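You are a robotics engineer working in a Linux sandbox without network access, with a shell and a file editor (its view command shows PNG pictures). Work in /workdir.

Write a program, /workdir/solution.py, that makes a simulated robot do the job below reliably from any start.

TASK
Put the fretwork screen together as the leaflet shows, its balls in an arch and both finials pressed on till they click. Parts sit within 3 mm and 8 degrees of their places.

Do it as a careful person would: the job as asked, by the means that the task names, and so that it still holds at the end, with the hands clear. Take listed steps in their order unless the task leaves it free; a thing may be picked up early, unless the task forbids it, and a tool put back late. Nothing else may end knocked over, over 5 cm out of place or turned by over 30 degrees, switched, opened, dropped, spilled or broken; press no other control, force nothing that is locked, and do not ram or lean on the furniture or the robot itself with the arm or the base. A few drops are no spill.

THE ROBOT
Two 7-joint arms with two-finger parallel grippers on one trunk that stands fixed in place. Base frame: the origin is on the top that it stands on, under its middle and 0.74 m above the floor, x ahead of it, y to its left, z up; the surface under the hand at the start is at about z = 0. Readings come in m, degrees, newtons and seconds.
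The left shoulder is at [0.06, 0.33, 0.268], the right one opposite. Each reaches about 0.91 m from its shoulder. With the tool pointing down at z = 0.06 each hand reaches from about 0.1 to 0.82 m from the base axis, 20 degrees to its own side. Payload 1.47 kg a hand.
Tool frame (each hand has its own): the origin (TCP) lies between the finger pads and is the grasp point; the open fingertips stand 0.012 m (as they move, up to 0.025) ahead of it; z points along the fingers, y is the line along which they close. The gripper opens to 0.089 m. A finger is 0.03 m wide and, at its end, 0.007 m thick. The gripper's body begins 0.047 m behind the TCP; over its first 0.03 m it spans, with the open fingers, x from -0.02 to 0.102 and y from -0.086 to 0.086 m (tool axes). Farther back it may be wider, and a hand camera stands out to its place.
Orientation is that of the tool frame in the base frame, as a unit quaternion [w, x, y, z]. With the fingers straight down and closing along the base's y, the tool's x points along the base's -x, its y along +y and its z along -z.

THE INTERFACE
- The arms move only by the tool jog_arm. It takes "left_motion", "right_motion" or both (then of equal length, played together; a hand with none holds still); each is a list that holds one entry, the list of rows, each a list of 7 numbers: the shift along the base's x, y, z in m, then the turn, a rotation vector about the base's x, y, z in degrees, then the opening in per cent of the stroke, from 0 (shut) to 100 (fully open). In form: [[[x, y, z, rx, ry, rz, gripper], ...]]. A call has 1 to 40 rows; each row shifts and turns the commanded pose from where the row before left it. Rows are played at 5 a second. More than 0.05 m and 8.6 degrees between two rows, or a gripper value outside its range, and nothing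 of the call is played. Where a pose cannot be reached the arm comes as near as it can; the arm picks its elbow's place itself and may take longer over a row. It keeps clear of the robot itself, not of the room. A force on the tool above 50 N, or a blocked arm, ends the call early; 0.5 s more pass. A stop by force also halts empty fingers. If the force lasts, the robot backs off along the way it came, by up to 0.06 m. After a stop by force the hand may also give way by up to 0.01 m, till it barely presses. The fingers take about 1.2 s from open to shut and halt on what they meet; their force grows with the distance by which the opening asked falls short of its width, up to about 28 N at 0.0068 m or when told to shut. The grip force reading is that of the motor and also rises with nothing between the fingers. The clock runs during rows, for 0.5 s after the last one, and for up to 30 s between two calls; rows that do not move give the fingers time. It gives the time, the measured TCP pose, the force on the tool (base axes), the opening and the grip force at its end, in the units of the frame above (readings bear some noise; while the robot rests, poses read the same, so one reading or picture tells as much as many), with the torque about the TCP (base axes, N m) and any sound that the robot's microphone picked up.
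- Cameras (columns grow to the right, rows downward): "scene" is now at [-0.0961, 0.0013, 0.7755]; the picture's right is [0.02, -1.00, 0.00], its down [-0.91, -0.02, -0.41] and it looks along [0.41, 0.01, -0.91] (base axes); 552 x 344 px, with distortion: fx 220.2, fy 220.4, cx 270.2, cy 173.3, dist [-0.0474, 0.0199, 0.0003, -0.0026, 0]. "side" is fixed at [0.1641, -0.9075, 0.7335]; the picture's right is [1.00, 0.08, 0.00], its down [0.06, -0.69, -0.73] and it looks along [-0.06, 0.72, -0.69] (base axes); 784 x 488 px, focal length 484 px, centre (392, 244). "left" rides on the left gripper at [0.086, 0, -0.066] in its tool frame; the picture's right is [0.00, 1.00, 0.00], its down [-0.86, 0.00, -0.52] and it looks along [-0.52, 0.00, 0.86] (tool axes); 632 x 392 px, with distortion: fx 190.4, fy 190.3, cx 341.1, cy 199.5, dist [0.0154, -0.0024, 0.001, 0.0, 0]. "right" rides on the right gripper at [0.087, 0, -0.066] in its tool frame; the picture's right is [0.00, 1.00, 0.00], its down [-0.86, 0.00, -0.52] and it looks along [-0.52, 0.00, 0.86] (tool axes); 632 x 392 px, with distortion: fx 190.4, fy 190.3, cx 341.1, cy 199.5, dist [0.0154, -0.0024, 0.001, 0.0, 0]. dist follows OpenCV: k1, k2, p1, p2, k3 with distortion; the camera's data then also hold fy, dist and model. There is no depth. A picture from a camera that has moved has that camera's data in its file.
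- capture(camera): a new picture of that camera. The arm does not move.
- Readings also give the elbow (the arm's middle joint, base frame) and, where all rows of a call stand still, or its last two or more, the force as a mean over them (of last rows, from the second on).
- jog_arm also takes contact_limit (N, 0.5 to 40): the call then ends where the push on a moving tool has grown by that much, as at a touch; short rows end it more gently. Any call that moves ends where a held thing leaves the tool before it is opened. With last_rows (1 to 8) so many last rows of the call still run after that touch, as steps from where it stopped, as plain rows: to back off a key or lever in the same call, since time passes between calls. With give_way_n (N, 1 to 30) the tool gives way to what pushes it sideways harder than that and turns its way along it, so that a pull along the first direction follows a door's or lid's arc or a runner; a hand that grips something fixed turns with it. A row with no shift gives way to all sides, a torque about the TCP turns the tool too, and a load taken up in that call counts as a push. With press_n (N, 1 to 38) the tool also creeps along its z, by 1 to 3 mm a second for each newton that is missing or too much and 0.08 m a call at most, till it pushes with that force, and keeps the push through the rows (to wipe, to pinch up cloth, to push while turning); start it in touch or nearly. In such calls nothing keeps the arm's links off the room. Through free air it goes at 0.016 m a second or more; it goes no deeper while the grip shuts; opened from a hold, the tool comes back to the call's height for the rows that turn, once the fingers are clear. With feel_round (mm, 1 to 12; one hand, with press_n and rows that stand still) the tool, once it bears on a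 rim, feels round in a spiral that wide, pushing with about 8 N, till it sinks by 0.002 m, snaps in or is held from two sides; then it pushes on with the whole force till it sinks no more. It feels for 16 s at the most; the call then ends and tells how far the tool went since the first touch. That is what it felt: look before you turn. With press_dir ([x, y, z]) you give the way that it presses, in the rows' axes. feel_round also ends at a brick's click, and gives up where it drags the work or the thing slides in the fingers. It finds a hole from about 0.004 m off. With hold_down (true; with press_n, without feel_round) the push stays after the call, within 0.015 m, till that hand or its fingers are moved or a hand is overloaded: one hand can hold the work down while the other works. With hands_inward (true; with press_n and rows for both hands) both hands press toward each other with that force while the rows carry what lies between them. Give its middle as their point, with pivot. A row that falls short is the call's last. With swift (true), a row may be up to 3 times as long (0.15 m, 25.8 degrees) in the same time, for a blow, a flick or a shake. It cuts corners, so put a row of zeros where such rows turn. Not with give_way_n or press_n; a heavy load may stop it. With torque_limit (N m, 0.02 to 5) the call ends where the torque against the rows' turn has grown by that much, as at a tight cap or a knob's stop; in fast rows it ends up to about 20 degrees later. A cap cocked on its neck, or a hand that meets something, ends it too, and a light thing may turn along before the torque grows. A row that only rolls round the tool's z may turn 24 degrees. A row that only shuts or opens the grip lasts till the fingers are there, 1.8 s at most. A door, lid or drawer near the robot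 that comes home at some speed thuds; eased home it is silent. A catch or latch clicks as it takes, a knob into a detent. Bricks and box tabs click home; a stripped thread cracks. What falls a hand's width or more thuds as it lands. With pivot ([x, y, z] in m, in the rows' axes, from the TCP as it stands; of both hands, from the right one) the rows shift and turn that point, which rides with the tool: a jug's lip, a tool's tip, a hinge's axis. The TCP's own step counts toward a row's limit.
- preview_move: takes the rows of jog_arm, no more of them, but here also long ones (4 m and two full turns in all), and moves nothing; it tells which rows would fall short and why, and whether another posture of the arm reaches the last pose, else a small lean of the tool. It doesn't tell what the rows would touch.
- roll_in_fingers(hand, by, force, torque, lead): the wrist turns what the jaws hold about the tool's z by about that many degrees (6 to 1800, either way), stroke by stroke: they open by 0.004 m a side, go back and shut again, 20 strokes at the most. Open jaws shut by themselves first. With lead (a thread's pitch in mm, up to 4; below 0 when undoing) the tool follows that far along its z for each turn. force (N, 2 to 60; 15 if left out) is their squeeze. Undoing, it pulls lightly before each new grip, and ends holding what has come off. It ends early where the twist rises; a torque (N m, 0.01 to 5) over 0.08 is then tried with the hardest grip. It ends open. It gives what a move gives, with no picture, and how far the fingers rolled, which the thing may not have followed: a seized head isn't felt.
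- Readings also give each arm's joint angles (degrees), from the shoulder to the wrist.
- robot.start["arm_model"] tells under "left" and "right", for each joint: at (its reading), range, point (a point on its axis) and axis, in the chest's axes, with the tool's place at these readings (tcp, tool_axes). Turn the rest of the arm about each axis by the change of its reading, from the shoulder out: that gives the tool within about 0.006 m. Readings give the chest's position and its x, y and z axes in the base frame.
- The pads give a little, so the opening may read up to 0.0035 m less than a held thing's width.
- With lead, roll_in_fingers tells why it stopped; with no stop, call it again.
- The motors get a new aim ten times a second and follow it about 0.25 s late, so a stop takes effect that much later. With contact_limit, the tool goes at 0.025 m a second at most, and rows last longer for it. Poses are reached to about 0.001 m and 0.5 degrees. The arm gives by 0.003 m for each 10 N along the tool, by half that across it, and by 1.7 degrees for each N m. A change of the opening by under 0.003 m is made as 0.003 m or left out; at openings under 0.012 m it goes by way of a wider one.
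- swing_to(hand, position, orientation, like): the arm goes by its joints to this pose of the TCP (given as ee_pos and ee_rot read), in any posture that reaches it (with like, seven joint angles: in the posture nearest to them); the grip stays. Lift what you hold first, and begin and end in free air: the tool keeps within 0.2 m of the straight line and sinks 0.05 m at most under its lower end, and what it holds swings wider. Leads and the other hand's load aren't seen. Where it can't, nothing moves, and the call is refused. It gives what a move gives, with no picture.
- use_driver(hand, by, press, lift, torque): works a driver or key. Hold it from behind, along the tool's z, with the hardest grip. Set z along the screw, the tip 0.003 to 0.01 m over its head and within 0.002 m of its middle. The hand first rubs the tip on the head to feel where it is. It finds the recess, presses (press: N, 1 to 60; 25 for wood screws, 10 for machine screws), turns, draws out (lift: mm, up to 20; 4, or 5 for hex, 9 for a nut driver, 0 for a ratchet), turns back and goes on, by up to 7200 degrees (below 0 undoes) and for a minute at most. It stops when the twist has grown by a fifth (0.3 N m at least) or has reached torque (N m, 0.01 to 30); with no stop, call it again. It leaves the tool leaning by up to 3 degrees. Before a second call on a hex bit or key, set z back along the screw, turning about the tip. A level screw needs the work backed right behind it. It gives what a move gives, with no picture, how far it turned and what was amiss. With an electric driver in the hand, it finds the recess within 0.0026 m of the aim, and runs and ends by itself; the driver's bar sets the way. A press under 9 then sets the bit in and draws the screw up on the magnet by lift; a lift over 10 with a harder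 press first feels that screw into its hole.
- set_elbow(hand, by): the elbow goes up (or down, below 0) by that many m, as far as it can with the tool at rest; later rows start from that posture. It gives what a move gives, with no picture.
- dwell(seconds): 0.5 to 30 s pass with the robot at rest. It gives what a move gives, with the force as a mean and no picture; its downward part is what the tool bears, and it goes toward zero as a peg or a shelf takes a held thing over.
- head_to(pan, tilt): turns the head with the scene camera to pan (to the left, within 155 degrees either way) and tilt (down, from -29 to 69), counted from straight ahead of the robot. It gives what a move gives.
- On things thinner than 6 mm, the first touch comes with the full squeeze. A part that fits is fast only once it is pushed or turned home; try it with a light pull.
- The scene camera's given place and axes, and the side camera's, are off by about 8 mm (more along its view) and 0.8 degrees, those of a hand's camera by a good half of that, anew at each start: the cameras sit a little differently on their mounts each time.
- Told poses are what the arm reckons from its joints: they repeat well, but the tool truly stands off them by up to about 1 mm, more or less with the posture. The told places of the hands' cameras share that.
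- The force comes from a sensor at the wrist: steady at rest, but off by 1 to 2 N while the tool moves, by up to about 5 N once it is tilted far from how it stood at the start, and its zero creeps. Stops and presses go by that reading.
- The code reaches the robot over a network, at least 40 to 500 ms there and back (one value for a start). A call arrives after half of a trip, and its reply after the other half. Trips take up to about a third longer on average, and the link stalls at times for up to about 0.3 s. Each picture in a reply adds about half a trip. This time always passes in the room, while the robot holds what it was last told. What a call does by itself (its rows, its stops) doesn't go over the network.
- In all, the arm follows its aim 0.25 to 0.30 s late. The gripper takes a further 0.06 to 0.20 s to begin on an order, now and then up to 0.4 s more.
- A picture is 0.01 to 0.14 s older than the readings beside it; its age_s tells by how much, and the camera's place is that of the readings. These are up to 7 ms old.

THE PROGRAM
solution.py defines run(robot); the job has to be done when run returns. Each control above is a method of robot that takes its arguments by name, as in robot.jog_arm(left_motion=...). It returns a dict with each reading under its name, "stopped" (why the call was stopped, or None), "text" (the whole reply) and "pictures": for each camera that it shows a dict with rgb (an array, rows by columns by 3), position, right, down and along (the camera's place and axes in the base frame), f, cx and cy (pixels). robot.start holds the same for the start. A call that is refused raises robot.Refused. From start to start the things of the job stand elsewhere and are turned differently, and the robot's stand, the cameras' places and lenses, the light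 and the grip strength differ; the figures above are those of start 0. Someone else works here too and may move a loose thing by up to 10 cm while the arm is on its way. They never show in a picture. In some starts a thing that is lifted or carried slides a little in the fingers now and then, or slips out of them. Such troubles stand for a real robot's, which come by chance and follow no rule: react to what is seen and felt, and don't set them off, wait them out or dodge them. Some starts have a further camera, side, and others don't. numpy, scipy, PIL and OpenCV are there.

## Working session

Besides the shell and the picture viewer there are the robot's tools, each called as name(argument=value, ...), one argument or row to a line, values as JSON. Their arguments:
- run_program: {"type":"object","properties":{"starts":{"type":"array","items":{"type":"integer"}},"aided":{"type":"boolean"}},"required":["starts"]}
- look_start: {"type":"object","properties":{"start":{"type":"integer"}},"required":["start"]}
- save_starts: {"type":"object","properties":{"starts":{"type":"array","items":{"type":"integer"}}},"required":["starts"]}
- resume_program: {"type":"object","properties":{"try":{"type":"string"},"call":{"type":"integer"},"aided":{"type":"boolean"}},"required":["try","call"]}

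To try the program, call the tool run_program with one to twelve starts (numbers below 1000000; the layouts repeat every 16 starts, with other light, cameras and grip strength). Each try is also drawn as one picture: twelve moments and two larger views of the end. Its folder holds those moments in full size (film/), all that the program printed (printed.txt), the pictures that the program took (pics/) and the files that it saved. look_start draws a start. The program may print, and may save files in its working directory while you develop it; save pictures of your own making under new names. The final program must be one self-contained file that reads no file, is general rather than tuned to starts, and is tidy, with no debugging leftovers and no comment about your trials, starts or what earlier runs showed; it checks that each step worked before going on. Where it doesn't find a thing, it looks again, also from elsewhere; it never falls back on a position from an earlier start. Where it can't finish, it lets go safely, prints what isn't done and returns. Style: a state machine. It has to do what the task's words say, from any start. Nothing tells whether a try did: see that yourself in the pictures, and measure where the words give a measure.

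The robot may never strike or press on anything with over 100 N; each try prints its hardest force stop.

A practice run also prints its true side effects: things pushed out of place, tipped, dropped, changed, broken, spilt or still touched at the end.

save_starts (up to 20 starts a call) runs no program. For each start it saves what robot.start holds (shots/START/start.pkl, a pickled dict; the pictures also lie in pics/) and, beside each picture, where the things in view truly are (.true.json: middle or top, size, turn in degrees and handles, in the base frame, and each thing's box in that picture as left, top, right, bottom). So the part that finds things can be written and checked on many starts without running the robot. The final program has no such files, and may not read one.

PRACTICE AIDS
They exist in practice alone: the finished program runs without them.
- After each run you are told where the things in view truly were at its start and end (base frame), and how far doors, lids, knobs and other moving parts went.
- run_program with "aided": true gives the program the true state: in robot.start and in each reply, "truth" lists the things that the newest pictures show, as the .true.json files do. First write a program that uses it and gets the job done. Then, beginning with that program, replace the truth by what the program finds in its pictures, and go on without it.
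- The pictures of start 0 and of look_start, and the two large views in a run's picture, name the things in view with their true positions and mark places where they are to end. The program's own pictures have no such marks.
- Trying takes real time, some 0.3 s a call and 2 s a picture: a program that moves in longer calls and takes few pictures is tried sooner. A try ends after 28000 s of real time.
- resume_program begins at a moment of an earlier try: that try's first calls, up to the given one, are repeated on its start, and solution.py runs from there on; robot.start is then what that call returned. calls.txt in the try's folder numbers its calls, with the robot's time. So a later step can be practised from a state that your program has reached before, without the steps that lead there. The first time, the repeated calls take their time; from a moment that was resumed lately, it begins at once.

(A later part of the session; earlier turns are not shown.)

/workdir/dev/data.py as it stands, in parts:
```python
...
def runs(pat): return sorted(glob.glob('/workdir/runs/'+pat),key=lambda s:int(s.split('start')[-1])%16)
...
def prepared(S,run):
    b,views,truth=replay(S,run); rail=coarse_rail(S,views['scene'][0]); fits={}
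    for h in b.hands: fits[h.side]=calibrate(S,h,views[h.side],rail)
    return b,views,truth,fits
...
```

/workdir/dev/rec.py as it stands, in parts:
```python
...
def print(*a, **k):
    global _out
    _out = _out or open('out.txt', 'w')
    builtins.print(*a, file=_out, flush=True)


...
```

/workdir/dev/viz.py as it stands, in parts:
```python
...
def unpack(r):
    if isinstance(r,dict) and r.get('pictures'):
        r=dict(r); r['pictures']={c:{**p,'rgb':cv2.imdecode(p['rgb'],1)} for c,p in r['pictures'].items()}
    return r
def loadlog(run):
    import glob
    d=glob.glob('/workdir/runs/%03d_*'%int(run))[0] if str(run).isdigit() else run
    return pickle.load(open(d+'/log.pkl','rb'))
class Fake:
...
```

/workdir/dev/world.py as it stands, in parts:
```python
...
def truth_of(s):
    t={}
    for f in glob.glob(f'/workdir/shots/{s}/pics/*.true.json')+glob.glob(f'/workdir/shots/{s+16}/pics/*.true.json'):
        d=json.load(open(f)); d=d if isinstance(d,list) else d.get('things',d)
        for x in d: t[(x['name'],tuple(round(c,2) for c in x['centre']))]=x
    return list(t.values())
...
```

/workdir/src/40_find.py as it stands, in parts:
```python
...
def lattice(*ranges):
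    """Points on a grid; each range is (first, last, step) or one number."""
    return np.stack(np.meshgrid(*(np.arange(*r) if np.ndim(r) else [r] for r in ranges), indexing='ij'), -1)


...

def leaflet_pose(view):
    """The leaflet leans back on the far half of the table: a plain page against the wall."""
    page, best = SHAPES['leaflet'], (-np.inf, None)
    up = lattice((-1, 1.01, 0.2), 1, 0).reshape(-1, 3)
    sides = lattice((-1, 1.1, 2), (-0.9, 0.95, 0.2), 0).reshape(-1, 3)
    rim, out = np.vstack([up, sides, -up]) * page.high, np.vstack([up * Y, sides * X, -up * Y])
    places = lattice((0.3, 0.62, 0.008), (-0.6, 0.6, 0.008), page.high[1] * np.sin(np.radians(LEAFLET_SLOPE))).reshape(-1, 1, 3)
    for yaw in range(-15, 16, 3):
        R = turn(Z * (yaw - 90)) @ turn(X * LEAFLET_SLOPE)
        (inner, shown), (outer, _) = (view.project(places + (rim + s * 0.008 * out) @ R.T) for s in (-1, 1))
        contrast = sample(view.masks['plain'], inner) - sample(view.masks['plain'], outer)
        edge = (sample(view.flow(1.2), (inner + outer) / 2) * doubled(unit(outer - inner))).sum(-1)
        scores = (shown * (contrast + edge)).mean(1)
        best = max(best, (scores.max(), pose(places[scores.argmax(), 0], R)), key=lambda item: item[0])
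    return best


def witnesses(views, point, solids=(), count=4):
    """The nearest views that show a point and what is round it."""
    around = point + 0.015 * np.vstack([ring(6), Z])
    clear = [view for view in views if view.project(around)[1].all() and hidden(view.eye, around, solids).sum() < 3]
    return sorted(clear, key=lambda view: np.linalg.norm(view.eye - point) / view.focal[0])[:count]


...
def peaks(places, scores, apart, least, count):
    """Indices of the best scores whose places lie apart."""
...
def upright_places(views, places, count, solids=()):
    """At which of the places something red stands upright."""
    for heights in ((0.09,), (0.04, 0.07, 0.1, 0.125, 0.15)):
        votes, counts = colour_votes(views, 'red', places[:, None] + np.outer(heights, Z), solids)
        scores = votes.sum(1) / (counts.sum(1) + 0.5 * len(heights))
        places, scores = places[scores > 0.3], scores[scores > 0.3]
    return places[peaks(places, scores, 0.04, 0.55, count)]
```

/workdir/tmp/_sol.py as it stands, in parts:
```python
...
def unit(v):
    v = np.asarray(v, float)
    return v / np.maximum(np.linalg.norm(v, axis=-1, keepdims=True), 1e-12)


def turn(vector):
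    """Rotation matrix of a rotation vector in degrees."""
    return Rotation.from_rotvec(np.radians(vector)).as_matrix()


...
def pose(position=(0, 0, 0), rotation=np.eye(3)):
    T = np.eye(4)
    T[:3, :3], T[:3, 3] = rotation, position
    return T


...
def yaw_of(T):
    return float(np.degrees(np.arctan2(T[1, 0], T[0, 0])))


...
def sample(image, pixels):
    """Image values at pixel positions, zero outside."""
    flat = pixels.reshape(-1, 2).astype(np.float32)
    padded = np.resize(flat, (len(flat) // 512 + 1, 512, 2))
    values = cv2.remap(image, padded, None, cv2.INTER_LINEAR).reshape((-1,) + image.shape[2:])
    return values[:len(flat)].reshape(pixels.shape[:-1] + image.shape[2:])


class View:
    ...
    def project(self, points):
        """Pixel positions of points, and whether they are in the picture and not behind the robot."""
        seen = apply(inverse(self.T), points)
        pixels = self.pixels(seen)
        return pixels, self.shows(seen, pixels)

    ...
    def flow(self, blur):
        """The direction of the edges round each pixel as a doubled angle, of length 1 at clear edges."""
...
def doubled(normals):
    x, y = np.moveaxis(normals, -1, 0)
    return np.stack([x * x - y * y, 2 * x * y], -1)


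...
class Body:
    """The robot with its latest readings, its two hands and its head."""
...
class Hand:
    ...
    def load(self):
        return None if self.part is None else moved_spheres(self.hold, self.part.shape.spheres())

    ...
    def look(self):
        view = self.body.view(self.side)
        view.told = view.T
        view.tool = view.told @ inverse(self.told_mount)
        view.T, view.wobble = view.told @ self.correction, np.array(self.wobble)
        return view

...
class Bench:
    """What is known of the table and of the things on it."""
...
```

resume_program(
  try="012_start14",
  call=202,
  aided=true,
)

```text
start 14: the program ran to its end; ended at 431 s after 20 calls; force stops 0; side effects: fw post0 is still touched; picture: runs/014_start14/film.png
truly, at the start (base frame, m): low spindle middle [0.268, 0.306, 0.086], turned -58.0 degrees; maple ball middle [0.246, -0.263, 0.016], turned -23.0 degrees; middle spindle middle [0.205, 0.408, 0.086], turned -58.0 degrees; maple ball middle [0.24, -0.584, 0.016], turned 72.0 degrees; high spindle middle [0.299, 0.255, 0.086], turned -58.0 degrees; maple ball middle [0.331, -0.451, 0.016], turned 135.0 degrees; middle spindle middle [0.236, 0.357, 0.086], turned -58.0 degrees; maple ball middle [0.318, -0.354, 0.016], turned -136.0 degrees; low spindle middle [0.316, 0.371, 0.086], turned -58.0 degrees; maple ball middle [0.34, -0.546, 0.016], turned 25.0 degrees; end post middle [0.276, 0.434, 0.095], turned -58.0 degrees; end post middle [0.355, 0.307, 0.095], turned -58.0 degrees; top rail middle [0.305, 0.003, 0.009], turned -92.0 degrees; acorn finial middle [0.243, -0.528, 0.024], turned -54.0 degrees; acorn finial middle [0.173, -0.582, 0.012], turned -170.0 degrees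; peg board middle [0.23, -0.41, 0.011], turned -90.0 degrees
truly, at the end (base frame, m): low spindle middle [0.191, -0.15, 0.086], turned -105.0 degrees; maple ball middle [0.246, -0.263, 0.016], turned -23.0 degrees; middle spindle middle [0.19, 0.0, 0.086], turned -164.0 degrees; maple ball middle [0.24, -0.584, 0.016], turned 72.0 degrees; high spindle middle [0.19, -0.05, 0.086], turned -174.0 degrees; maple ball middle [0.331, -0.451, 0.016], turned 135.0 degrees; middle spindle middle [0.191, -0.1, 0.086], turned -120.0 degrees; maple ball middle [0.318, -0.354, 0.016], turned -136.0 degrees; low spindle middle [0.19, 0.05, 0.086], turned -146.0 degrees; maple ball middle [0.34, -0.546, 0.016], turned 25.0 degrees; end post middle [0.192, 0.106, 0.109], turned -89.0 degrees; end post middle [0.191, -0.205, 0.095], turned -90.0 degrees; top rail middle [0.305, 0.003, 0.009], turned -92.0 degrees; acorn finial middle [0.243, -0.528, 0.024], turned -54.0 degrees; acorn finial middle [0.173, -0.582, 0.012], turned -170.0 degrees; bottom rail middle [0.19, -0.05, 0.013], turned -90.0 degrees
x 1 real [1.  1.1] short -2.4 [1.1 0.3] [-0.1, 0.4, -0.6] False
x -1 real [-1.3  0.2] short -0.3 [-0.1 -0.4] [-1.2, 0.3, 4.5] False
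x 2 real [ 1.4 -0. ] short 0.0 [ 2.3 -0.5] [-0.7, 1.9, 5.3] False
x -2 real [-2.1 -0.2] short 0.2 [-1.6 -0.6] [-0.8, -0.8, 4.0] False
not reseated
```

```bash
cd /workdir && ls runs/014_start14; tail -8 runs/014_start14/calls.txt; tail -8 runs/013_start14/calls.txt; cat runs/014_start14/printed.txt | tail
```

```text
calls.txt
film
film.png
printed.txt
solution.py
215 417.3 s jog_arm
216 420.8 s jog_arm
217 421.9 s jog_arm
218 423.8 s jog_arm
219 424.9 s jog_arm
220 426.0 s jog_arm
221 429.5 s jog_arm
222 430.6 s jog_arm
96 181.9 s jog_arm
97 183.0 s jog_arm
98 184.1 s jog_arm
99 186.2 s jog_arm
100 187.3 s jog_arm
101 188.4 s jog_arm
102 190.5 s jog_arm
103 192.0 s jog_arm
x 1 real [1.  1.1] short -2.4 [1.1 0.3] [-0.1, 0.4, -0.6] False
x -1 real [-1.3  0.2] short -0.3 [-0.1 -0.4] [-1.2, 0.3, 4.5] False
x 2 real [ 1.4 -0. ] short 0.0 [ 2.3 -0.5] [-0.7, 1.9, 5.3] False
x -2 real [-2.1 -0.2] short 0.2 [-1.6 -0.6] [-0.8, -0.8, 4.0] False
not reseated
```

```bash
cd /workdir && cat > dev/e7.py <<'EOF'
import numpy as np
from scipy.spatial.transform import Rotation
def run(robot):
    r=robot.start; f=open('out.txt','w')
    def P(r): return np.array(r['left_ee_pos'])
    R=Rotation.from_quat(np.roll(r['left_ee_rot'],-1)).as_matrix()
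    home=P(r); cur=[r]; cmd=[home.copy()]
    def go(T,pace,**k):
        d=T-cmd[0]; n=max(1,int(np.ceil(np.linalg.norm(d)/pace)))
        rows=[[*map(float,d/n),0,0,0,0]]*n
        if not k: rows=rows+[[0,0,0,0,0,0,0]]
        q=cur[0]=robot.jog_arm(left_motion=[rows],**k)
        if q['stopped']: cmd[0]=cmd[0]+d*((P(q)-cmd[0])@d)/(d@d)
        else: cmd[0]=T
        print('    ',np.round(1000*(T-home)@R,1),np.round(1000*(P(q)-home)@R,1),q['left_wrist_force'],q['left_torque'],q['left_finger_gap'],q['stopped'],q.get('heard'),file=f,flush=True)
        return q
    up=np.array([0,0,1.])
    for off,ax in [(s*o,a) for o in (1.5,2.5,3.5) for a in (1,0) for s in (1,-1)]:
            o=R[:,ax]*off/1000*[1,1,0]
            go(home+up*0.026,0.006)
            go(home+up*0.026+o,0.01)
            p0=P(cur[0])
            q=go(home+o-up*0.002,0.002,contact_limit=14)
            print('xy'[ax],off,'real',np.round(1000*(p0-home)@R,1)[:2],'short %.1f'%(1000*(P(q)-home)[2]),np.round(1000*(P(q)-home)@R,1)[:2],q['left_wrist_force'],bool(q['stopped']),file=f,flush=True)
            if (P(q)-home)[2]>0.009:
                go(home+up*0.026+o,0.01); go(home+up*0.026,0.01)
                go(home,0.002,contact_limit=14)
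            else: go(home,0.01)
            if abs((P(cur[0])-home)[2])>0.003: print('not reseated'); return
EOF
cp dev/e7.py solution.py
```

```text
(no output)
```

resume_program(
  try="012_start14",
  call=80,
  aided=true,
)

```text
start 14: the program ran to its end; ended at 253 s after 52 calls; force stops 0; side effects: fw spindle2 is still touched; picture: runs/015_start14/film.png
truly, at the start (base frame, m): low spindle middle [0.268, 0.306, 0.086], turned -58.0 degrees; maple ball middle [0.246, -0.263, 0.016], turned -23.0 degrees; middle spindle middle [0.205, 0.408, 0.086], turned -58.0 degrees; maple ball middle [0.24, -0.584, 0.016], turned 72.0 degrees; high spindle middle [0.299, 0.255, 0.086], turned -58.0 degrees; maple ball middle [0.331, -0.451, 0.016], turned 135.0 degrees; middle spindle middle [0.236, 0.357, 0.086], turned -58.0 degrees; maple ball middle [0.318, -0.354, 0.016], turned -136.0 degrees; low spindle middle [0.316, 0.371, 0.086], turned -58.0 degrees; maple ball middle [0.34, -0.546, 0.016], turned 25.0 degrees; end post middle [0.276, 0.434, 0.095], turned -58.0 degrees; end post middle [0.355, 0.307, 0.095], turned -58.0 degrees; top rail middle [0.305, 0.003, 0.009], turned -92.0 degrees; acorn finial middle [0.243, -0.528, 0.024], turned -54.0 degrees; acorn finial middle [0.173, -0.582, 0.012], turned -170.0 degrees; peg board middle [0.23, -0.41, 0.011], turned -90.0 degrees
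truly, at the end (base frame, m): low spindle middle [0.268, 0.306, 0.086], turned -58.0 degrees; maple ball middle [0.246, -0.263, 0.016], turned -23.0 degrees; middle spindle middle [0.205, 0.408, 0.086], turned -58.0 degrees; maple ball middle [0.24, -0.584, 0.016], turned 72.0 degrees; high spindle middle [0.19, -0.051, 0.086], turned -176.0 degrees; maple ball middle [0.331, -0.451, 0.016], turned 135.0 degrees; middle spindle middle [0.236, 0.357, 0.086], turned -58.0 degrees; maple ball middle [0.318, -0.354, 0.016], turned -136.0 degrees; low spindle middle [0.316, 0.371, 0.086], turned -58.0 degrees; maple ball middle [0.34, -0.546, 0.016], turned 25.0 degrees; end post middle [0.276, 0.434, 0.095], turned -58.0 degrees; end post middle [0.355, 0.307, 0.095], turned -58.0 degrees; top rail middle [0.305, 0.003, 0.009], turned -92.0 degrees; acorn finial middle [0.243, -0.528, 0.024], turned -54.0 degrees; acorn finial middle [0.173, -0.582, 0.012], turned -170.0 degrees; bottom rail middle [0.191, -0.049, 0.013], turned -90.0 degrees
```

resume_program(
  try="012_start14",
  call=202,
  aided=true,
)

```text
start 14: the program ran to its end; ended at 488 s after 48 calls; force stops 0; side effects: fw post0 is still touched; picture: runs/016_start14/film.png
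truly, at the start (base frame, m): low spindle middle [0.268, 0.306, 0.086], turned -58.0 degrees; maple ball middle [0.246, -0.263, 0.016], turned -23.0 degrees; middle spindle middle [0.205, 0.408, 0.086], turned -58.0 degrees; maple ball middle [0.24, -0.584, 0.016], turned 72.0 degrees; high spindle middle [0.299, 0.255, 0.086], turned -58.0 degrees; maple ball middle [0.331, -0.451, 0.016], turned 135.0 degrees; middle spindle middle [0.236, 0.357, 0.086], turned -58.0 degrees; maple ball middle [0.318, -0.354, 0.016], turned -136.0 degrees; low spindle middle [0.316, 0.371, 0.086], turned -58.0 degrees; maple ball middle [0.34, -0.546, 0.016], turned 25.0 degrees; end post middle [0.276, 0.434, 0.095], turned -58.0 degrees; end post middle [0.355, 0.307, 0.095], turned -58.0 degrees; top rail middle [0.305, 0.003, 0.009], turned -92.0 degrees; acorn finial middle [0.243, -0.528, 0.024], turned -54.0 degrees; acorn finial middle [0.173, -0.582, 0.012], turned -170.0 degrees; peg board middle [0.23, -0.41, 0.011], turned -90.0 degrees
truly, at the end (base frame, m): low spindle middle [0.191, -0.15, 0.086], turned -105.0 degrees; maple ball middle [0.246, -0.263, 0.016], turned -23.0 degrees; middle spindle middle [0.19, 0.0, 0.086], turned -164.0 degrees; maple ball middle [0.24, -0.584, 0.016], turned 72.0 degrees; high spindle middle [0.191, -0.05, 0.086], turned -174.0 degrees; maple ball middle [0.331, -0.451, 0.016], turned 135.0 degrees; middle spindle middle [0.191, -0.1, 0.086], turned -120.0 degrees; maple ball middle [0.318, -0.354, 0.016], turned -136.0 degrees; low spindle middle [0.191, 0.05, 0.086], turned -147.0 degrees; maple ball middle [0.34, -0.546, 0.016], turned 25.0 degrees; end post middle [0.194, 0.108, 0.114], turned -89.0 degrees; end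 post middle [0.191, -0.205, 0.095], turned -90.0 degrees; top rail middle [0.305, 0.003, 0.009], turned -92.0 degrees; acorn finial middle [0.243, -0.528, 0.024], turned -54.0 degrees; acorn finial middle [0.173, -0.582, 0.012], turned -170.0 degrees; bottom rail middle [0.191, -0.05, 0.013], turned -90.0 degrees
```

```bash
cd /workdir && cut -c1-190 runs/015_start14/out.txt; echo; cut -c1-190 runs/016_start14/out.txt
```

```text
     [ -0.2  -0.2 -26. ] [  0.3  -0.3 -25.9] [0.0, 0.3, -0.4] [-0.04, 0.0, 0.0] 0.0115 None None
     [ -0.2   1.3 -26. ] [ -0.1   0.9 -25.7] [0.0, 0.3, -0.4] [-0.04, -0.01, 0.0] 0.0115 None None
     [0.  1.5 2. ] [ 0.2  0.5 -0.1] [-0.3, 1.4, 4.2] [0.09, 0.06, -0.01] 0.0115 None None
y 1.5 real [-0.1  0.9] short 0.1 [0.2 0.5] [-0.3, 1.4, 4.2] False
     [0. 0. 0.] [-0.2  0.   0.1] [-0.8, 0.2, 0.4] [-0.03, 0.12, -0.01] 0.0115 None None
     [ -0.2  -0.2 -26. ] [ -0.1  -0.7 -26.2] [0.0, 0.2, -0.5] [-0.03, 0.01, 0.0] 0.0115 None None
     [ -0.2  -1.7 -26. ] [ -0.4  -1.5 -26. ] [0.0, 0.1, -0.5] [-0.01, 0.0, 0.0] 0.0115 None None
     [ 0.  -1.5  2. ] [ 0.2 -1.5  0.3] [-1.0, 2.0, 4.3] [0.15, 0.13, -0.01] 0.0115 None None
y -1.5 real [-0.4 -1.5] short -0.3 [ 0.2 -1.5] [-1.0, 2.0, 4.3] False
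     [0. 0. 0.] [-0.  -0.1  0.3] [0.1, 0.1, -0.1] [-0.02, -0.01, 0.0] 0.0115 None None
     [ -0.2  -0.2 -26. ] [ -0.3  -0.1 -26.1] [0.0, 0.0, -0.4] [0.01, 0.01, 0.0] 0.0115 None None
     [  1.3  -0.2 -26. ] [  0.6  -0.8 -25.8] [-0.1, 0.1, -0.4] [-0.01, -0.01, 0.0] 0.0115 None None
     [1.5 0.  2. ] [ 1.5 -0.4 -0.1] [-0.4, 1.6, 4.5] [0.08, 0.05, -0.01] 0.0115 None None
x 1.5 real [ 0.6 -0.8] short 0.1 [ 1.5 -0.4] [-0.4, 1.6, 4.5] False
     [0. 0. 0.] [ 0.5 -0.6  0.1] [-1.0, -0.3, 0.2] [-0.1, 0.13, 0.0] 0.0115 None None
     [ -0.2  -0.2 -26. ] [ -0.5  -0.3 -25.9] [0.0, 0.2, -0.4] [-0.02, 0.01, 0.0] 0.0115 None None
     [ -1.7  -0.2 -26. ] [ -2.2  -0.5 -25.8] [-0.1, 0.1, -0.5] [-0.01, -0.01, 0.0] 0.0115 None None
     [-1.5  0.   2. ] [-1.  -0.2  0.2] [-0.2, 0.9, 2.8] [0.01, 0.03, -0.01] 0.0115 None None
x -1.5 real [-2.2 -0.5] short -0.2 [-1.  -0.2] [-0.2, 0.9, 2.8] False
     [0. 0. 0.] [-0.6 -0.4  0.1] [0.0, 1.4, 0.9] [0.11, 0.0, 0.0] 0.0115 None None
     [ -0.2  -0.2 -26. ] [ -0.4  -0.5 -25.8] [0.0, 0.1, -0.5] [-0.01, -0.01, -0.01] 0.0115 None None
     [ -0.2   2.3 -26. ] [ -0.2   2.  -25.8] [0.0, 0.1, -0.4] [-0.02, 0.0, -0.01] 0.0115 None None
     [0.  2.5 2. ] [ 0.1  1.9 -0. ] [0.3, 1.1, 3.5] [0.06, 0.02, -0.01] 0.0115 None None
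y 2.5 real [-0.2  2. ] short 0.0 [0.1 1.9] [0.3, 1.1, 3.5] False
     [0. 0. 0.] [-0.3 -0.1  0.1] [-0.7, 0.8, 0.6] [0.01, 0.13, 0.01] 0.0115 None None
     [ -0.2  -0.2 -26. ] [ -0.6  -0.2 -26. ] [0.0, 0.3, -0.4] [-0.04, 0.0, 0.0] 0.0115 None None
     [ -0.2  -2.7 -26. ] [ -0.5  -2.5 -25.9] [0.0, 0.3, -0.5] [-0.04, 0.0, 0.0] 0.0115 None None
     [ 0.  -2.5  2. ] [-0.1 -2.2  0.1] [-2.0, 2.9, 5.0] [0.22, 0.24, 0.0] 0.0115 None None
y -2.5 real [-0.5 -2.5] short -0.1 [-0.1 -2.2] [-2.0, 2.9, 5.0] False
     [0. 0. 0.] [ 0.1 -0.4  0.3] [0.4, 0.2, -0.1] [-0.01, -0.03, 0.01] 0.0115 None None
     [ -0.2  -0.2 -26. ] [ -0.2  -0.3 -26.2] [0.1, 0.2, -0.4] [-0.02, 0.02, 0.0] 0.0115 None None
     [  2.3  -0.2 -26. ] [  2.2  -0.4 -25.9] [0.1, 0.3, -0.5] [-0.04, 0.0, 0.0] 0.0115 None None
     [2.5 0.  2. ] [ 2.5 -0.6 -1.4] [-0.4, 2.3, 6.1] [0.12, 0.11, 0.02] 0.0115 None None
x 2.5 real [ 2.2 -0.4] short 1.4 [ 2.5 -0.6] [-0.4, 2.3, 6.1] False
     [0. 0. 0.] [ 0.3 -0.4  0.1] [-0.8, -0.4, -0.7] [-0.1, 0.12, 0.0] 0.0115 None None
     [ -0.2  -0.2 -26. ] [ -0.1  -0.1 -26.1] [-0.1, 0.4, -0.4] [-0.06, -0.02, 0.0] 0.0115 None None
     [ -2.7  -0.2 -26. ] [ -2.3  -0.  -25.9] [0.0, 0.1, -0.4] [-0.01, 0.0, 0.0] 0.0115 None None
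     [-2.5  0.   2. ] [-2.1  0.1  0.3] [-0.1, 1.4, 3.9] [0.1, 0.08, -0.01] 0.0115 None None
x -2.5 real [-2.3 -0. ] short -0.3 [-2.1  0.1] [-0.1, 1.4, 3.9] False
     [0. 0. 0.] [-0.1 -0.   0.3] [0.3, 1.6, 0.9] [0.1, -0.01, 0.0] 0.0115 None None
     [ -0.2  -0.2 -26. ] [ -0.7  -0.9 -25.7] [-0.1, 0.2, -0.4] [-0.03, -0.02, 0.0] 0.0115 None None
     [ -0.2   3.3 -26. ] [  0.1   3.  -26.5] [0.1, 0.3, -0.2] [-0.03, 0.01, 0.0] 0.0115 None None
     [0.  3.5 2. ] [0.3 2.7 0.3] [0.8, 1.1, 4.6] [0.02, -0.1, -0.01] 0.0115 None None
y 3.5 real [0.1 3. ] short -0.3 [0.3 2.7] [0.8, 1.1, 4.6] False
     [0. 0. 0.] [0.1 0.3 0.3] [-1.0, 0.1, 0.3] [-0.02, 0.07, 0.0] 0.0115 None None
     [ -0.2  -0.2 -26. ] [ -0.4  -0.2 -25.5] [0.1, 0.2, -0.5] [-0.02, 0.0, 0.0] 0.0115 None None
     [ -0.2  -3.7 -26. ] [ -0.6  -3.9 -25.9] [-0.2, 0.2, -0.2] [-0.02, -0.03, 0.0] 0.0115 None None
     [ 0.  -3.5  2. ] [  0.8  -4.5 -18.5] [-0.2, 0.2, 0.3] [-0.04, 0.03, 0.0] 0.0115 stopped in row 9 (left hand): the force on the tool changed by as much as was asked; the commanded pose n
y -3.5 real [-0.6 -3.9] short 18.5 [ 0.8 -4.5] [-0.2, 0.2, 0.3] True
     [ -0.2  -3.7 -26. ] [ -0.5  -4.  -26. ] [0.0, 0.2, -0.4] [-0.03, -0.01, 0.0] 0.0115 None None
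     [ -0.2  -0.2 -26. ] [  0.   -0.2 -25.8] [-0.1, 0.2, -0.3] [-0.01, -0.03, 0.0] 0.0115 None None
     [0. 0. 0.] [-0.2  0.  -0.1] [-0.2, 0.3, -0.1] [-0.04, -0.03, 0.0] 0.0115 None None
     [ -0.2  -0.2 -26. ] [ -0.8  -0.8 -26.2] [0.0, 0.3, -0.5] [-0.04, -0.02, 0.0] 0.0115 None None
     [  3.3  -0.2 -26. ] [  2.8  -0.3 -25.9] [0.0, 0.2, -0.2] [-0.02, 0.0, -0.01] 0.0115 None None
     [3.5 0.  2. ] [ 3.3 -1.2 -3.4] [0.5, 4.5, 10.2] [0.2, 0.11, 0.04] 0.0115 None None
x 3.5 real [ 2.8 -0.3] short 3.4 [ 3.3 -1.2] [0.5, 4.5, 10.2] False
     [0. 0. 0.] [ 0.  -0.4  0.3] [-0.7, -0.1, -0.6] [-0.09, 0.09, 0.0] 0.0115 None None
     [ -0.2  -0.2 -26. ] [ -0.1  -0.2 -26. ] [-0.1, 0.2, -0.5] [-0.02, -0.03, 0.0] 0.0115 None None
     [ -3.7  -0.2 -26. ] [ -4.3  -0.5 -25.7] [-0.2, 0.1, -0.2] [0.0, -0.03, 0.0] 0.0115 None None
     [-3.5  0.   2. ] [ -2.9  -1.  -20. ] [-0.3, 0.5, 0.4] [0.0, 0.02, 0.0] 0.0115 stopped in row 8 (left hand): the force on the tool changed by as much as was asked; the commanded pose now
x -3.5 real [-4.3 -0.5] short 20.0 [-2.9 -1. ] [-0.3, 0.5, 0.4] True
     [ -3.7  -0.2 -26. ] [ -3.9  -0.3 -26.1] [-0.1, 0.2, -0.4] [-0.03, -0.02, -0.01] 0.0115 None None
     [ -0.2  -0.2 -26. ] [ -0.3  -0.2 -25.9] [0.1, 0.0, -0.3] [0.0, 0.0, 0.0] 0.0115 None None
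     [0. 0. 0.] [-0.3 -0.2 -1.4] [-0.4, 0.8, 2.4] [0.03, 0.0, 0.0] 0.0115 None None

     [ -0.3   0.5 -26. ] [ -0.7   0.3 -25.2] [0.0, 0.3, -0.8] [-0.02, -0.01, -0.01] 0.0281 None None
     [ -0.3   2.  -26. ] [ -0.7   1.1 -25.9] [-0.1, 0.3, -0.7] [-0.02, -0.02, -0.02] 0.0281 None None
     [0.  1.5 2. ] [0.1 0.9 2.1] [0.2, -0.6, -0.2] [-0.13, -0.07, -0.02] 0.0281 None None
y 1.5 real [-0.7  1.1] short -2.1 [0.1 0.9] [0.2, -0.6, -0.2] False
     [0. 0. 0.] [0.1 0.1 0.3] [-0.2, 0.0, -0.4] [-0.06, 0.01, -0.01] 0.0281 None None
     [ -0.3   0.5 -26. ] [ -0.6   0.6 -25.9] [-0.2, 0.2, -0.6] [-0.02, -0.04, -0.02] 0.0281 None None
     [ -0.3  -1.  -26. ] [ -0.4  -0.6 -25.5] [-0.1, 0.4, -0.7] [-0.03, -0.01, -0.01] 0.0281 None None
     [ 0.  -1.5  2. ] [ 0.4 -1.2  0.2] [-2.0, 0.9, 4.4] [0.01, 0.22, -0.03] 0.0281 None None
y -1.5 real [-0.4 -0.6] short -0.2 [ 0.4 -1.2] [-2.0, 0.9, 4.4] False
     [0. 0. 0.] [-0.4 -0.1  0.3] [-0.3, -0.6, -0.1] [-0.13, -0.01, -0.01] 0.0281 None None
     [ -0.3   0.5 -26. ] [ -0.6   0.1 -25.8] [-0.1, 0.3, -0.7] [-0.02, -0.02, -0.01] 0.0281 None None
     [  1.2   0.5 -26. ] [  0.3  -0.  -25.3] [-0.1, 0.3, -0.7] [-0.02, -0.02, -0.02] 0.0281 None None
     [ 1.5 -0.   2. ] [ 1.6 -0.4  0.4] [-1.0, 1.3, 3.9] [0.06, 0.09, -0.02] 0.0281 None None
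x 1.5 real [ 0.3 -0. ] short -0.4 [ 1.6 -0.4] [-1.0, 1.3, 3.9] False
     [0. 0. 0.] [-0.4 -0.   0.8] [-0.8, -0.7, -1.0] [-0.2, 0.12, -0.02] 0.0281 None None
     [ -0.3   0.5 -26. ] [ -0.8   0.4 -25.9] [0.0, 0.5, -0.7] [-0.05, 0.0, -0.01] 0.0281 None None
     [ -1.8   0.5 -26. ] [ -1.6   0.8 -25.4] [-0.1, 0.5, -0.6] [-0.05, -0.02, -0.01] 0.0281 None None
     [-1.5 -0.   2. ] [-0.7 -0.3  0.2] [-0.9, 0.0, 4.1] [-0.14, 0.08, -0.03] 0.0281 None None
x -1.5 real [-1.6  0.8] short -0.2 [-0.7 -0.3] [-0.9, 0.0, 4.1] False
     [0. 0. 0.] [-0.6 -0.2  0.2] [-0.5, -0.4, 0.2] [-0.18, 0.05, -0.01] 0.0281 None None
     [ -0.3   0.5 -26. ] [ -0.9   0.3 -25.4] [0.0, 0.5, -0.7] [-0.06, -0.01, -0.01] 0.0281 None None
     [ -0.3   3.  -25.9] [ -1.    2.6 -25.1] [0.0, 0.6, -0.8] [-0.08, 0.0, -0.01] 0.0281 None None
     [0.  2.5 2. ] [-0.2  2.2  2.5] [0.9, -0.1, -0.7] [-0.11, -0.14, -0.02] 0.0281 None None
y 2.5 real [-1.   2.6] short -2.5 [-0.2  2.2] [0.9, -0.1, -0.7] False
     [0. 0. 0.] [-0.1 -0.4  0.1] [-1.1, 0.4, -0.2] [-0.05, 0.13, -0.02] 0.0281 None None
     [ -0.3   0.5 -26. ] [ -0.6   0.3 -25.4] [-0.1, 0.4, -0.7] [-0.04, -0.02, -0.02] 0.0281 None None
     [ -0.3  -2.  -26. ] [ -0.5  -1.8 -25.7] [0.1, 0.4, -0.6] [-0.05, 0.02, -0.01] 0.0281 None None
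     [ 0.  -2.5  2. ] [ 0.7 -3.2 -2.1] [-1.3, 3.0, 9.9] [0.22, 0.09, -0.02] 0.0281 None None
y -2.5 real [-0.5 -1.8] short 2.0 [ 0.7 -3.2] [-1.3, 3.0, 9.9] False
     [0. 0. 0.] [ 0.6 -1.  -1.9] [1.5, 1.0, 3.6] [0.05, -0.24, -0.02] 0.0281 None None
     [ -0.3   0.5 -26. ] [ -0.8   0.6 -25.6] [-0.1, 0.5, -0.7] [-0.05, -0.01, -0.01] 0.0281 None None
     [  2.2   0.5 -26. ] [  1.7   0.5 -26. ] [0.0, 0.6, -0.7] [-0.07, 0.0, -0.01] 0.0281 None None
     [ 2.5 -0.   2. ] [ 2.4  0.  -0.3] [-0.9, 1.8, 5.3] [0.13, 0.05, 0.0] 0.0281 None None
x 2.5 real [1.7 0.5] short 0.3 [2.4 0. ] [-0.9, 1.8, 5.3] False
     [0. 0. 0.] [-0.3  0.3  0.2] [-0.5, -0.3, -0.2] [-0.1, 0.08, -0.03] 0.0281 None None
     [ -0.3   0.5 -26. ] [ -0.7   0.7 -26.2] [-0.1, 0.3, -0.8] [-0.02, -0.01, -0.01] 0.0281 None None
     [ -2.8   0.5 -26. ] [ -2.6   0.4 -25.6] [0.1, 0.3, -0.7] [-0.03, 0.01, -0.01] 0.0281 None None
     [-2.5 -0.   2. ] [-1.6 -0.7 -1.7] [-1.5, 2.1, 8.9] [0.23, 0.11, 0.0] 0.0281 None None
x -2.5 real [-2.6  0.4] short 1.7 [-1.6 -0.7] [-1.5, 2.1, 8.9] False
     [0. 0. 0.] [-0.2 -0.4 -1.6] [0.0, 2.6, 5.3] [0.3, 0.01, 0.0] 0.0281 None None
     [ -0.3   0.5 -26. ] [ -0.5   0.2 -25.8] [0.1, 0.2, -0.8] [-0.01, 0.02, -0.01] 0.0281 None None
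     [ -0.3   4.  -25.9] [ -0.6   3.6 -25.3] [0.0, 0.6, -0.7] [-0.06, 0.0, -0.01] 0.0281 None None
     [0.  3.5 2.1] [0.4 2.8 0.6] [0.8, -0.2, 3.3] [-0.05, -0.11, -0.02] 0.0281 None None
y 3.5 real [-0.6  3.6] short -0.6 [0.4 2.8] [0.8, -0.2, 3.3] False
     [0. 0. 0.] [-0.2 -0.2 -0.1] [-0.6, -0.2, 0.0] [-0.12, 0.06, -0.01] 0.0281 None None
     [ -0.3   0.5 -26. ] [ -0.3   0.8 -26.1] [0.0, 0.3, -0.9] [-0.04, 0.0, -0.01] 0.0281 None None
     [ -0.3  -3.  -26.1] [ -0.3  -3.  -25.6] [-0.1, 0.3, -0.8] [-0.03, -0.01, -0.01] 0.0281 None None
     [ 0.  -3.5  1.9] [ 0.6 -3.9 -2. ] [-1.4, 2.8, 9.5] [0.19, 0.16, -0.01] 0.0281 None None
y -3.5 real [-0.3 -3. ] short 1.9 [ 0.6 -3.9] [-1.4, 2.8, 9.5] False
     [0. 0. 0.] [ 0.1 -1.4 -1.7] [1.8, 0.7, 3.1] [-0.03, -0.2, 0.0] 0.0281 None None
     [ -0.3   0.5 -26. ] [ -1.3   0.8 -25.6] [0.0, 0.4, -1.0] [-0.04, 0.0, -0.01] 0.0281 None None
     [  3.2   0.5 -26. ] [  3.5   0.5 -26. ] [0.1, 0.6, -0.8] [-0.06, 0.02, -0.01] 0.0281 None None
     [ 3.5 -0.   2. ] [ 3.4 -0.3 -0.2] [-0.8, 2.1, 5.3] [0.11, 0.07, -0.01] 0.0281 None None
x 3.5 real [3.5 0.5] short 0.2 [ 3.4 -0.3] [-0.8, 2.1, 5.3] False
     [0. 0. 0.] [-0.   0.1 -0.1] [-0.3, 0.3, -0.4] [-0.07, 0.05, -0.01] 0.0281 None None
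     [ -0.3   0.5 -26. ] [ -0.8   0.1 -26.2] [0.0, 0.4, -0.9] [-0.04, 0.0, -0.01] 0.0281 None None
     [ -3.8   0.5 -26. ] [ -3.8  -0.1 -25.6] [0.1, 0.5, -0.8] [-0.05, 0.01, -0.01] 0.0281 None None
     [-3.5 -0.   2. ] [-2.5 -0.4 -1.8] [-1.3, 2.2, 8.9] [0.24, 0.18, 0.01] 0.0281 None None
x -3.5 real [-3.8 -0.1] short 1.8 [-2.5 -0.4] [-1.3, 2.2, 8.9] False
     [0. 0. 0.] [-0.9 -0.8 -1.5] [-0.4, 2.8, 5.3] [0.26, 0.06, 0.0] 0.0281 None None
```

```bash
cd /workdir && python3 - <<'EOF'
s=open('dev/e7.py').read()
s=s.replace("        return q\n","""        t=[t for t in robot.capture(camera='left')['truth'] if 'post' in t['name'] and t['centre'][1]>0]
        print('        ',[(x['centre'],x['tilt']) for x in t],q['left_grasp_force'],file=f,flush=True)
        return q
""")
s=s.replace("[(s*o,a) for o in (1.5,2.5,3.5) for a in (1,0) for s in (1,-1)]","[(-1.5,1),(-2.5,1),(-2.5,0),(-6,0)]")
open('solution.py','w').write(s)
EOF
```

```text
(no output)
```

resume_program(
  try="012_start14",
  call=202,
  aided=true,
)

```text
start 14: the program ran to its end; ended at 430 s after 32 calls; force stops 0; side effects: fw post0 is still touched; picture: runs/017_start14/film.png
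truly, at the start (base frame, m): low spindle middle [0.268, 0.306, 0.086], turned -58.0 degrees; maple ball middle [0.246, -0.263, 0.016], turned -23.0 degrees; middle spindle middle [0.205, 0.408, 0.086], turned -58.0 degrees; maple ball middle [0.24, -0.584, 0.016], turned 72.0 degrees; high spindle middle [0.299, 0.255, 0.086], turned -58.0 degrees; maple ball middle [0.331, -0.451, 0.016], turned 135.0 degrees; middle spindle middle [0.236, 0.357, 0.086], turned -58.0 degrees; maple ball middle [0.318, -0.354, 0.016], turned -136.0 degrees; low spindle middle [0.316, 0.371, 0.086], turned -58.0 degrees; maple ball middle [0.34, -0.546, 0.016], turned 25.0 degrees; end post middle [0.276, 0.434, 0.095], turned -58.0 degrees; end post middle [0.355, 0.307, 0.095], turned -58.0 degrees; top rail middle [0.305, 0.003, 0.009], turned -92.0 degrees; acorn finial middle [0.243, -0.528, 0.024], turned -54.0 degrees; acorn finial middle [0.173, -0.582, 0.012], turned -170.0 degrees; peg board middle [0.23, -0.41, 0.011], turned -90.0 degrees
truly, at the end (base frame, m): low spindle middle [0.191, -0.15, 0.086], turned -105.0 degrees; maple ball middle [0.246, -0.263, 0.016], turned -23.0 degrees; middle spindle middle [0.19, 0.0, 0.086], turned -164.0 degrees; maple ball middle [0.24, -0.584, 0.016], turned 72.0 degrees; high spindle middle [0.19, -0.05, 0.086], turned -174.0 degrees; maple ball middle [0.331, -0.451, 0.016], turned 135.0 degrees; middle spindle middle [0.191, -0.1, 0.086], turned -120.0 degrees; maple ball middle [0.318, -0.354, 0.016], turned -136.0 degrees; low spindle middle [0.19, 0.05, 0.086], turned -146.0 degrees; maple ball middle [0.34, -0.546, 0.016], turned 25.0 degrees; end post middle [0.194, 0.108, 0.114], turned -89.0 degrees; end post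 middle [0.191, -0.205, 0.095], turned -90.0 degrees; top rail middle [0.305, 0.003, 0.009], turned -92.0 degrees; acorn finial middle [0.243, -0.528, 0.024], turned -54.0 degrees; acorn finial middle [0.173, -0.582, 0.012], turned -170.0 degrees; bottom rail middle [0.19, -0.05, 0.013], turned -90.0 degrees
```

```bash
cd /workdir && cut -c1-190 runs/017_start14/out.txt
```

```text
     [ -0.3   0.5 -26. ] [ -0.7   0.3 -25.2] [0.0, 0.3, -0.8] [-0.02, -0.01, -0.01] 0.0281 None None
         [([0.193, 0.107, 0.137], 2)] 28.0
     [ -0.3  -1.  -26. ] [ -0.6  -1.2 -25.8] [-0.1, 0.4, -0.7] [-0.04, -0.02, -0.02] 0.0281 None None
         [([0.194, 0.107, 0.138], 2)] 27.7
     [ 0.  -1.5  2. ] [ 0.2 -1.5  0.1] [-2.2, 0.8, 4.8] [0.01, 0.23, -0.03] 0.0281 None None
         [([0.194, 0.106, 0.112], 2)] 27.8
y -1.5 real [-0.6 -1.2] short -0.1 [ 0.2 -1.5] [-2.2, 0.8, 4.8] False
     [0. 0. 0.] [ 0.  -0.3  0.1] [-0.1, -0.4, 0.1] [-0.12, -0.02, -0.01] 0.0281 None None
         [([0.193, 0.106, 0.112], 2)] 28.3
     [ -0.3   0.5 -26. ] [ -1.    0.3 -25.5] [-0.1, 0.4, -0.7] [-0.03, -0.02, -0.01] 0.0281 None None
         [([0.193, 0.107, 0.138], 2)] 27.8
     [ -0.3  -2.  -26. ] [ -0.7  -2.1 -25.9] [-0.1, 0.4, -0.9] [-0.04, -0.02, -0.01] 0.0281 None None
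         [([0.195, 0.107, 0.138], 2)] 28.1
     [ 0.  -2.5  2. ] [ 0.6 -2.9 -2.1] [-1.3, 3.1, 9.7] [0.26, 0.16, -0.01] 0.0281 None None
         [([0.196, 0.106, 0.114], 2)] 28.1
y -2.5 real [-0.7 -2.1] short 2.0 [ 0.6 -2.9] [-1.3, 3.1, 9.7] False
     [0. 0. 0.] [-0.  -1.  -1.8] [1.5, 1.1, 3.4] [0.04, -0.21, 0.0] 0.0281 None None
         [([0.194, 0.106, 0.114], 1)] 27.9
     [ -0.3   0.5 -26. ] [ -0.6   0.7 -26. ] [0.2, 0.2, -0.6] [-0.02, 0.02, -0.01] 0.0281 None None
         [([0.193, 0.107, 0.138], 1)] 28.0
     [ -2.8   0.5 -26. ] [ -2.8   0.3 -25.3] [0.0, 0.4, -0.6] [-0.04, 0.0, -0.01] 0.0281 None None
         [([0.193, 0.109, 0.138], 1)] 28.0
     [-2.5 -0.   2. ] [-1.6 -1.  -1.6] [-1.3, 2.1, 9.2] [0.23, 0.1, 0.0] 0.0281 None None
         [([0.193, 0.108, 0.114], 1)] 26.9
x -2.5 real [-2.8  0.3] short 1.6 [-1.6 -1. ] [-1.3, 2.1, 9.2] False
     [0. 0. 0.] [-0.7 -0.7 -1.7] [-0.5, 2.3, 5.4] [0.22, 0.03, 0.0] 0.0281 None None
         [([0.194, 0.108, 0.114], 2)] 27.6
     [ -0.3   0.5 -26. ] [ -1.    0.4 -25.7] [0.0, 0.3, -0.7] [-0.02, 0.0, -0.02] 0.0281 None None
         [([0.193, 0.107, 0.138], 1)] 27.9
     [ -6.3   0.5 -25.9] [ -6.6   0.4 -25.1] [-0.1, 0.3, -0.7] [-0.03, -0.02, -0.01] 0.0281 None None
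         [([0.193, 0.113, 0.137], 1)] 27.8
     [-6.  -0.   2.1] [-5.1 -0.8 -1.6] [-1.5, 2.4, 8.9] [0.24, 0.17, 0.0] 0.0281 None None
         [([0.193, 0.112, 0.114], 2)] 27.7
x -6 real [-6.6  0.4] short 1.6 [-5.1 -0.8] [-1.5, 2.4, 8.9] False
     [0. 0. 0.] [-0.4 -1.  -1.3] [-0.1, 2.4, 4.9] [0.24, 0.0, 0.0] 0.0281 None None
         [([0.194, 0.108, 0.114], 2)] 27.5
```

```bash
cd /workdir && sed -n 1,30p runs/012_start10/out.txt | sed 's/np.float64//g' | cut -c1-200
```

```text
== orient None clock 0.0 cpu 0 call 0
== survey None clock 13.4 cpu 2 call 8
   calibrated right q0.96 [ 0.1885 -0.0507  0.    ] 90.33
   calibrated left q0.90 [ 0.1895 -0.0497 -0.    ] 89.86
   upright post [0.3112 0.2563] [(0.12), (0.15), (0.17), (0.62)] 71
   upright middle spindle [0.2767 0.3812] [(0.62), (0.76), (0.64), (0.07)] 1
   upright low spindle [0.2565 0.3241] [(0.72), (0.63), (0.51), (0.04)] 2
   upright high spindle [0.2357 0.2679] [(0.58), (0.57), (0.68), (0.05)] 1
   upright middle spindle [0.2968 0.4376] [(0.59), (0.72), (0.62), (0.06)] 3
   upright post [0.3587 0.3927] [(0.22), (0.22), (0.24), (0.17)] 58
   upright low spindle [0.3366 0.3271] [(0.72), (0.65), (0.54), (0.09)] 1
   block 0.95 q0.71 [0.301 0.34 ]
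   block -2.00 q0.02 [0.102 0.158]
   top rail 1.24 q0.93 [ 0.322 -0.016]
   top rail 0.58 q0.91 [ 0.188 -0.055]
   board 0.98 q0.72 [ 0.229 -0.41 ]
   board 0.41 q0.01 [0.197 0.501]
   small ball [ 0.3031 -0.2446  0.017 ] 1 0.9
   small ball [ 0.3263 -0.5522  0.0157] 2 0.86
   small ball [ 0.1537 -0.5779  0.0153] 2 0.83
   small ball [ 0.1732 -0.2821  0.0276] 2 0.81
   small ball [ 0.121  -0.497   0.0154] 2 0.81
   small finial [ 0.1238 -0.2248  0.0115] 97 0.76
   small finial [ 0.2569 -0.5167  0.0236] 94 0.6
   small finial [ 0.2856 -0.4999  0.0316] 7 0.34
== choose None clock 97.4 cpu 33 call 63
== fetch ('high spindle', (0.0)) clock 97.4 cpu 34 call 63
   take high spindle left style (0, 0) cost 49 opening 0.034 yaw -45 q [ 14. -64.   4. 166.   4.  78. -30.]
   sight high spindle q0.67 n138 moved [-0.1  0.8 -0.2] turned [0.3 0.1 0.1]
   sight high spindle q0.69 n278 moved [-0.7  0.6 -0.3] turned [-0.2 -0.2 -0.2]
```

```bash
cd /workdir && python3 - <<'EOF'
p='src/40_find.py'; s=open(p).read()
a=s.index('def leaflet_pose'); b=s.index('def witnesses')
s=s[:a]+'''def leaflet_pose(views, near=(0.46, 0), span=(0.16, 0.6), step=0.008):
    """The leaflet leans back on the far half of the table: a plain page against the wall."""
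    page, best = SHAPES['leaflet'], (-np.inf, None)
    up = lattice((-1, 1.01, 0.2), 1, 0).reshape(-1, 3)
    sides = lattice((-1, 1.1, 2), (-0.9, 0.95, 0.2), 0).reshape(-1, 3)
    rim, out = np.vstack([up, sides, -up]) * page.high, np.vstack([up * Y, sides * X, -up * Y])
    places = lattice(*((at - by, at + by, step) for at, by in zip(near, span)),
                     page.high[1] * np.sin(np.radians(LEAFLET_SLOPE))).reshape(-1, 1, 3)
    for yaw in np.arange(-15, 16, 375 * step):
        R, scores = turn(Z * (yaw - 90)) @ turn(X * LEAFLET_SLOPE), 0
        for view in views:
            (inner, shown), (outer, _) = (view.project(places + (rim + s * step * out) @ R.T) for s in (-1, 1))
            contrast = sample(view.masks['plain'], inner) - sample(view.masks['plain'], outer)
            edge = (sample(view.flow(1.2), (inner + outer) / 2) * doubled(unit(outer - inner))).sum(-1)
            scores = scores + (shown * (contrast + edge)).mean(1)
        best = max(best, (scores.max(), pose(places[scores.argmax(), 0], R)), key=lambda item: item[0])
    return best[1]


'''+s[b:]
s=s.replace('''    return places[peaks(places, scores, 0.04, 0.55, count)]''','''    tops = [(np.linalg.norm(places - places[i], axis=1) < 0.025) & (scores > 0.85 * scores[i]) for i in peaks(places, scores, 0.04, 0.55, count)]
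    return np.array([places[top].mean(0) for top in tops])''')
open(p,'w').write(s)
EOF
cat >> dev/data.py <<'EOF'
def survey_views(S,run):
    """views of the survey of a full run, with the logged corrections"""
    log=loadlog(run); bench=S.Bench(); b=S.Body(Fake(log),bench); views=[]; truth={}
    for c in ('scene','left','right'): b.view(c,b.robot.start['pictures'][c])
    for x in log:
        if x[0]=='note' and x[1][0]=='correction': b.hands[x[1][1]=='right'].correction=x[1][2]; b.hands[x[1][1]=='right'].wobble=(.6,.1)
    for t in b.robot.start.get('truth',[]): truth[(t['name'],tuple(np.round(t['centre'],2)))]=t
    for n,kw,r in log[1:]:
        if n=='note':
            if kw[0] in('fit','surveyed'): break
            continue
        if isinstance(r,str): continue
        for t in r.get('truth',[]) or []: truth[(t['name'],tuple(np.round(t['centre'],2)))]=t
        if n=='capture':
            c=kw['camera']; pic=unpack(r)['pictures'][c]
            if c=='scene': head=b.view(c,pic)
            else:
                h=b.hands[c=='right']; b.robot.capture=lambda camera:{'pictures':{camera:pic}}; views.append(h.look())
        else: b.readings.update(r)
    return b,head,views,list(truth.values())
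EOF
cat > tmp/lf.py <<'EOF'
import sys,time; sys.path.insert(0,'/workdir/dev')
from world import *
S=build.load()
for run in runs('009_*')+runs('01[12]_*'):
    s=int(run.split('start')[-1])
    if '009' in run:
        b,views,truth,fits=prepared(S,run); vs=views['left']+views['right']; head=views['scene'][0]
    else: b,head,vs,truth=survey_views(S,run)
    t=[t for t in truth+truth_of(s%16) if t['name']=='leaflet']
    T0=S.leaflet_pose([head]); t0=time.time()
    T1=S.leaflet_pose(vs,T0[:2,3],(.04,.04),.003)
    print(s,t[0]['centre'] if t else None,t[0]['yaw'] if t else None,T0[:2,3].round(3),round(S.yaw_of(T0)),T1[:2,3].round(3),round(S.yaw_of(T1),1),round(time.time()-t0,1))
EOF
python3 tmp/lf.py
```

```text
0 [0.484, -0.329, 0.133] -89.0 [ 0.484 -0.328] -90 [ 0.459 -0.326] -89.2 3.9
1 [0.48, -0.408, 0.133] -89.0 [ 0.452 -0.408] -90 [ 0.454 -0.406] -89.2 3.8
2 [0.477, -0.375, 0.133] -90.0 [ 0.476 -0.36 ] -90 [ 0.451 -0.373] -90.4 3.8
3 [0.473, -0.349, 0.133] -87.0 [ 0.46  -0.344] -87 [ 0.447 -0.351] -87.0 3.7
4 [0.505, -0.366, 0.133] -90.0 [ 0.484 -0.376] -90 [ 0.483 -0.365] -89.2 3.8
21 None None [ 0.484 -0.432] -93 [ 0.474 -0.427] -93.8 3.8
6 None None [ 0.484 -0.432] -90 [ 0.462 -0.427] -87.0 3.7
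23 [0.494, -0.1, 0.133] -87.0 [ 0.484 -0.096] -87 [ 0.471 -0.1  ] -87.0 3.7
1 [0.48, -0.408, 0.133] -89.0 [ 0.452 -0.408] -90 [ 0.454 -0.406] -89.2 3.6
2 [0.477, -0.375, 0.133] -90.0 [ 0.476 -0.36 ] -90 [ 0.451 -0.376] -90.4 3.7
9 [0.514, -0.339, 0.133] -90.0 [ 0.524 -0.344] -93 [ 0.49  -0.336] -90.4 3.6
9 [0.514, -0.339, 0.133] -90.0 [ 0.524 -0.352] -93 [ 0.487 -0.332] -87.0 3.7
10 [0.496, -0.38, 0.133] -89.0 [ 0.476 -0.36 ] -90 [ 0.472 -0.379] -90.4 3.9
14 None None [ 0.484 -0.336] -93 [ 0.459 -0.322] -90.4 3.7
```

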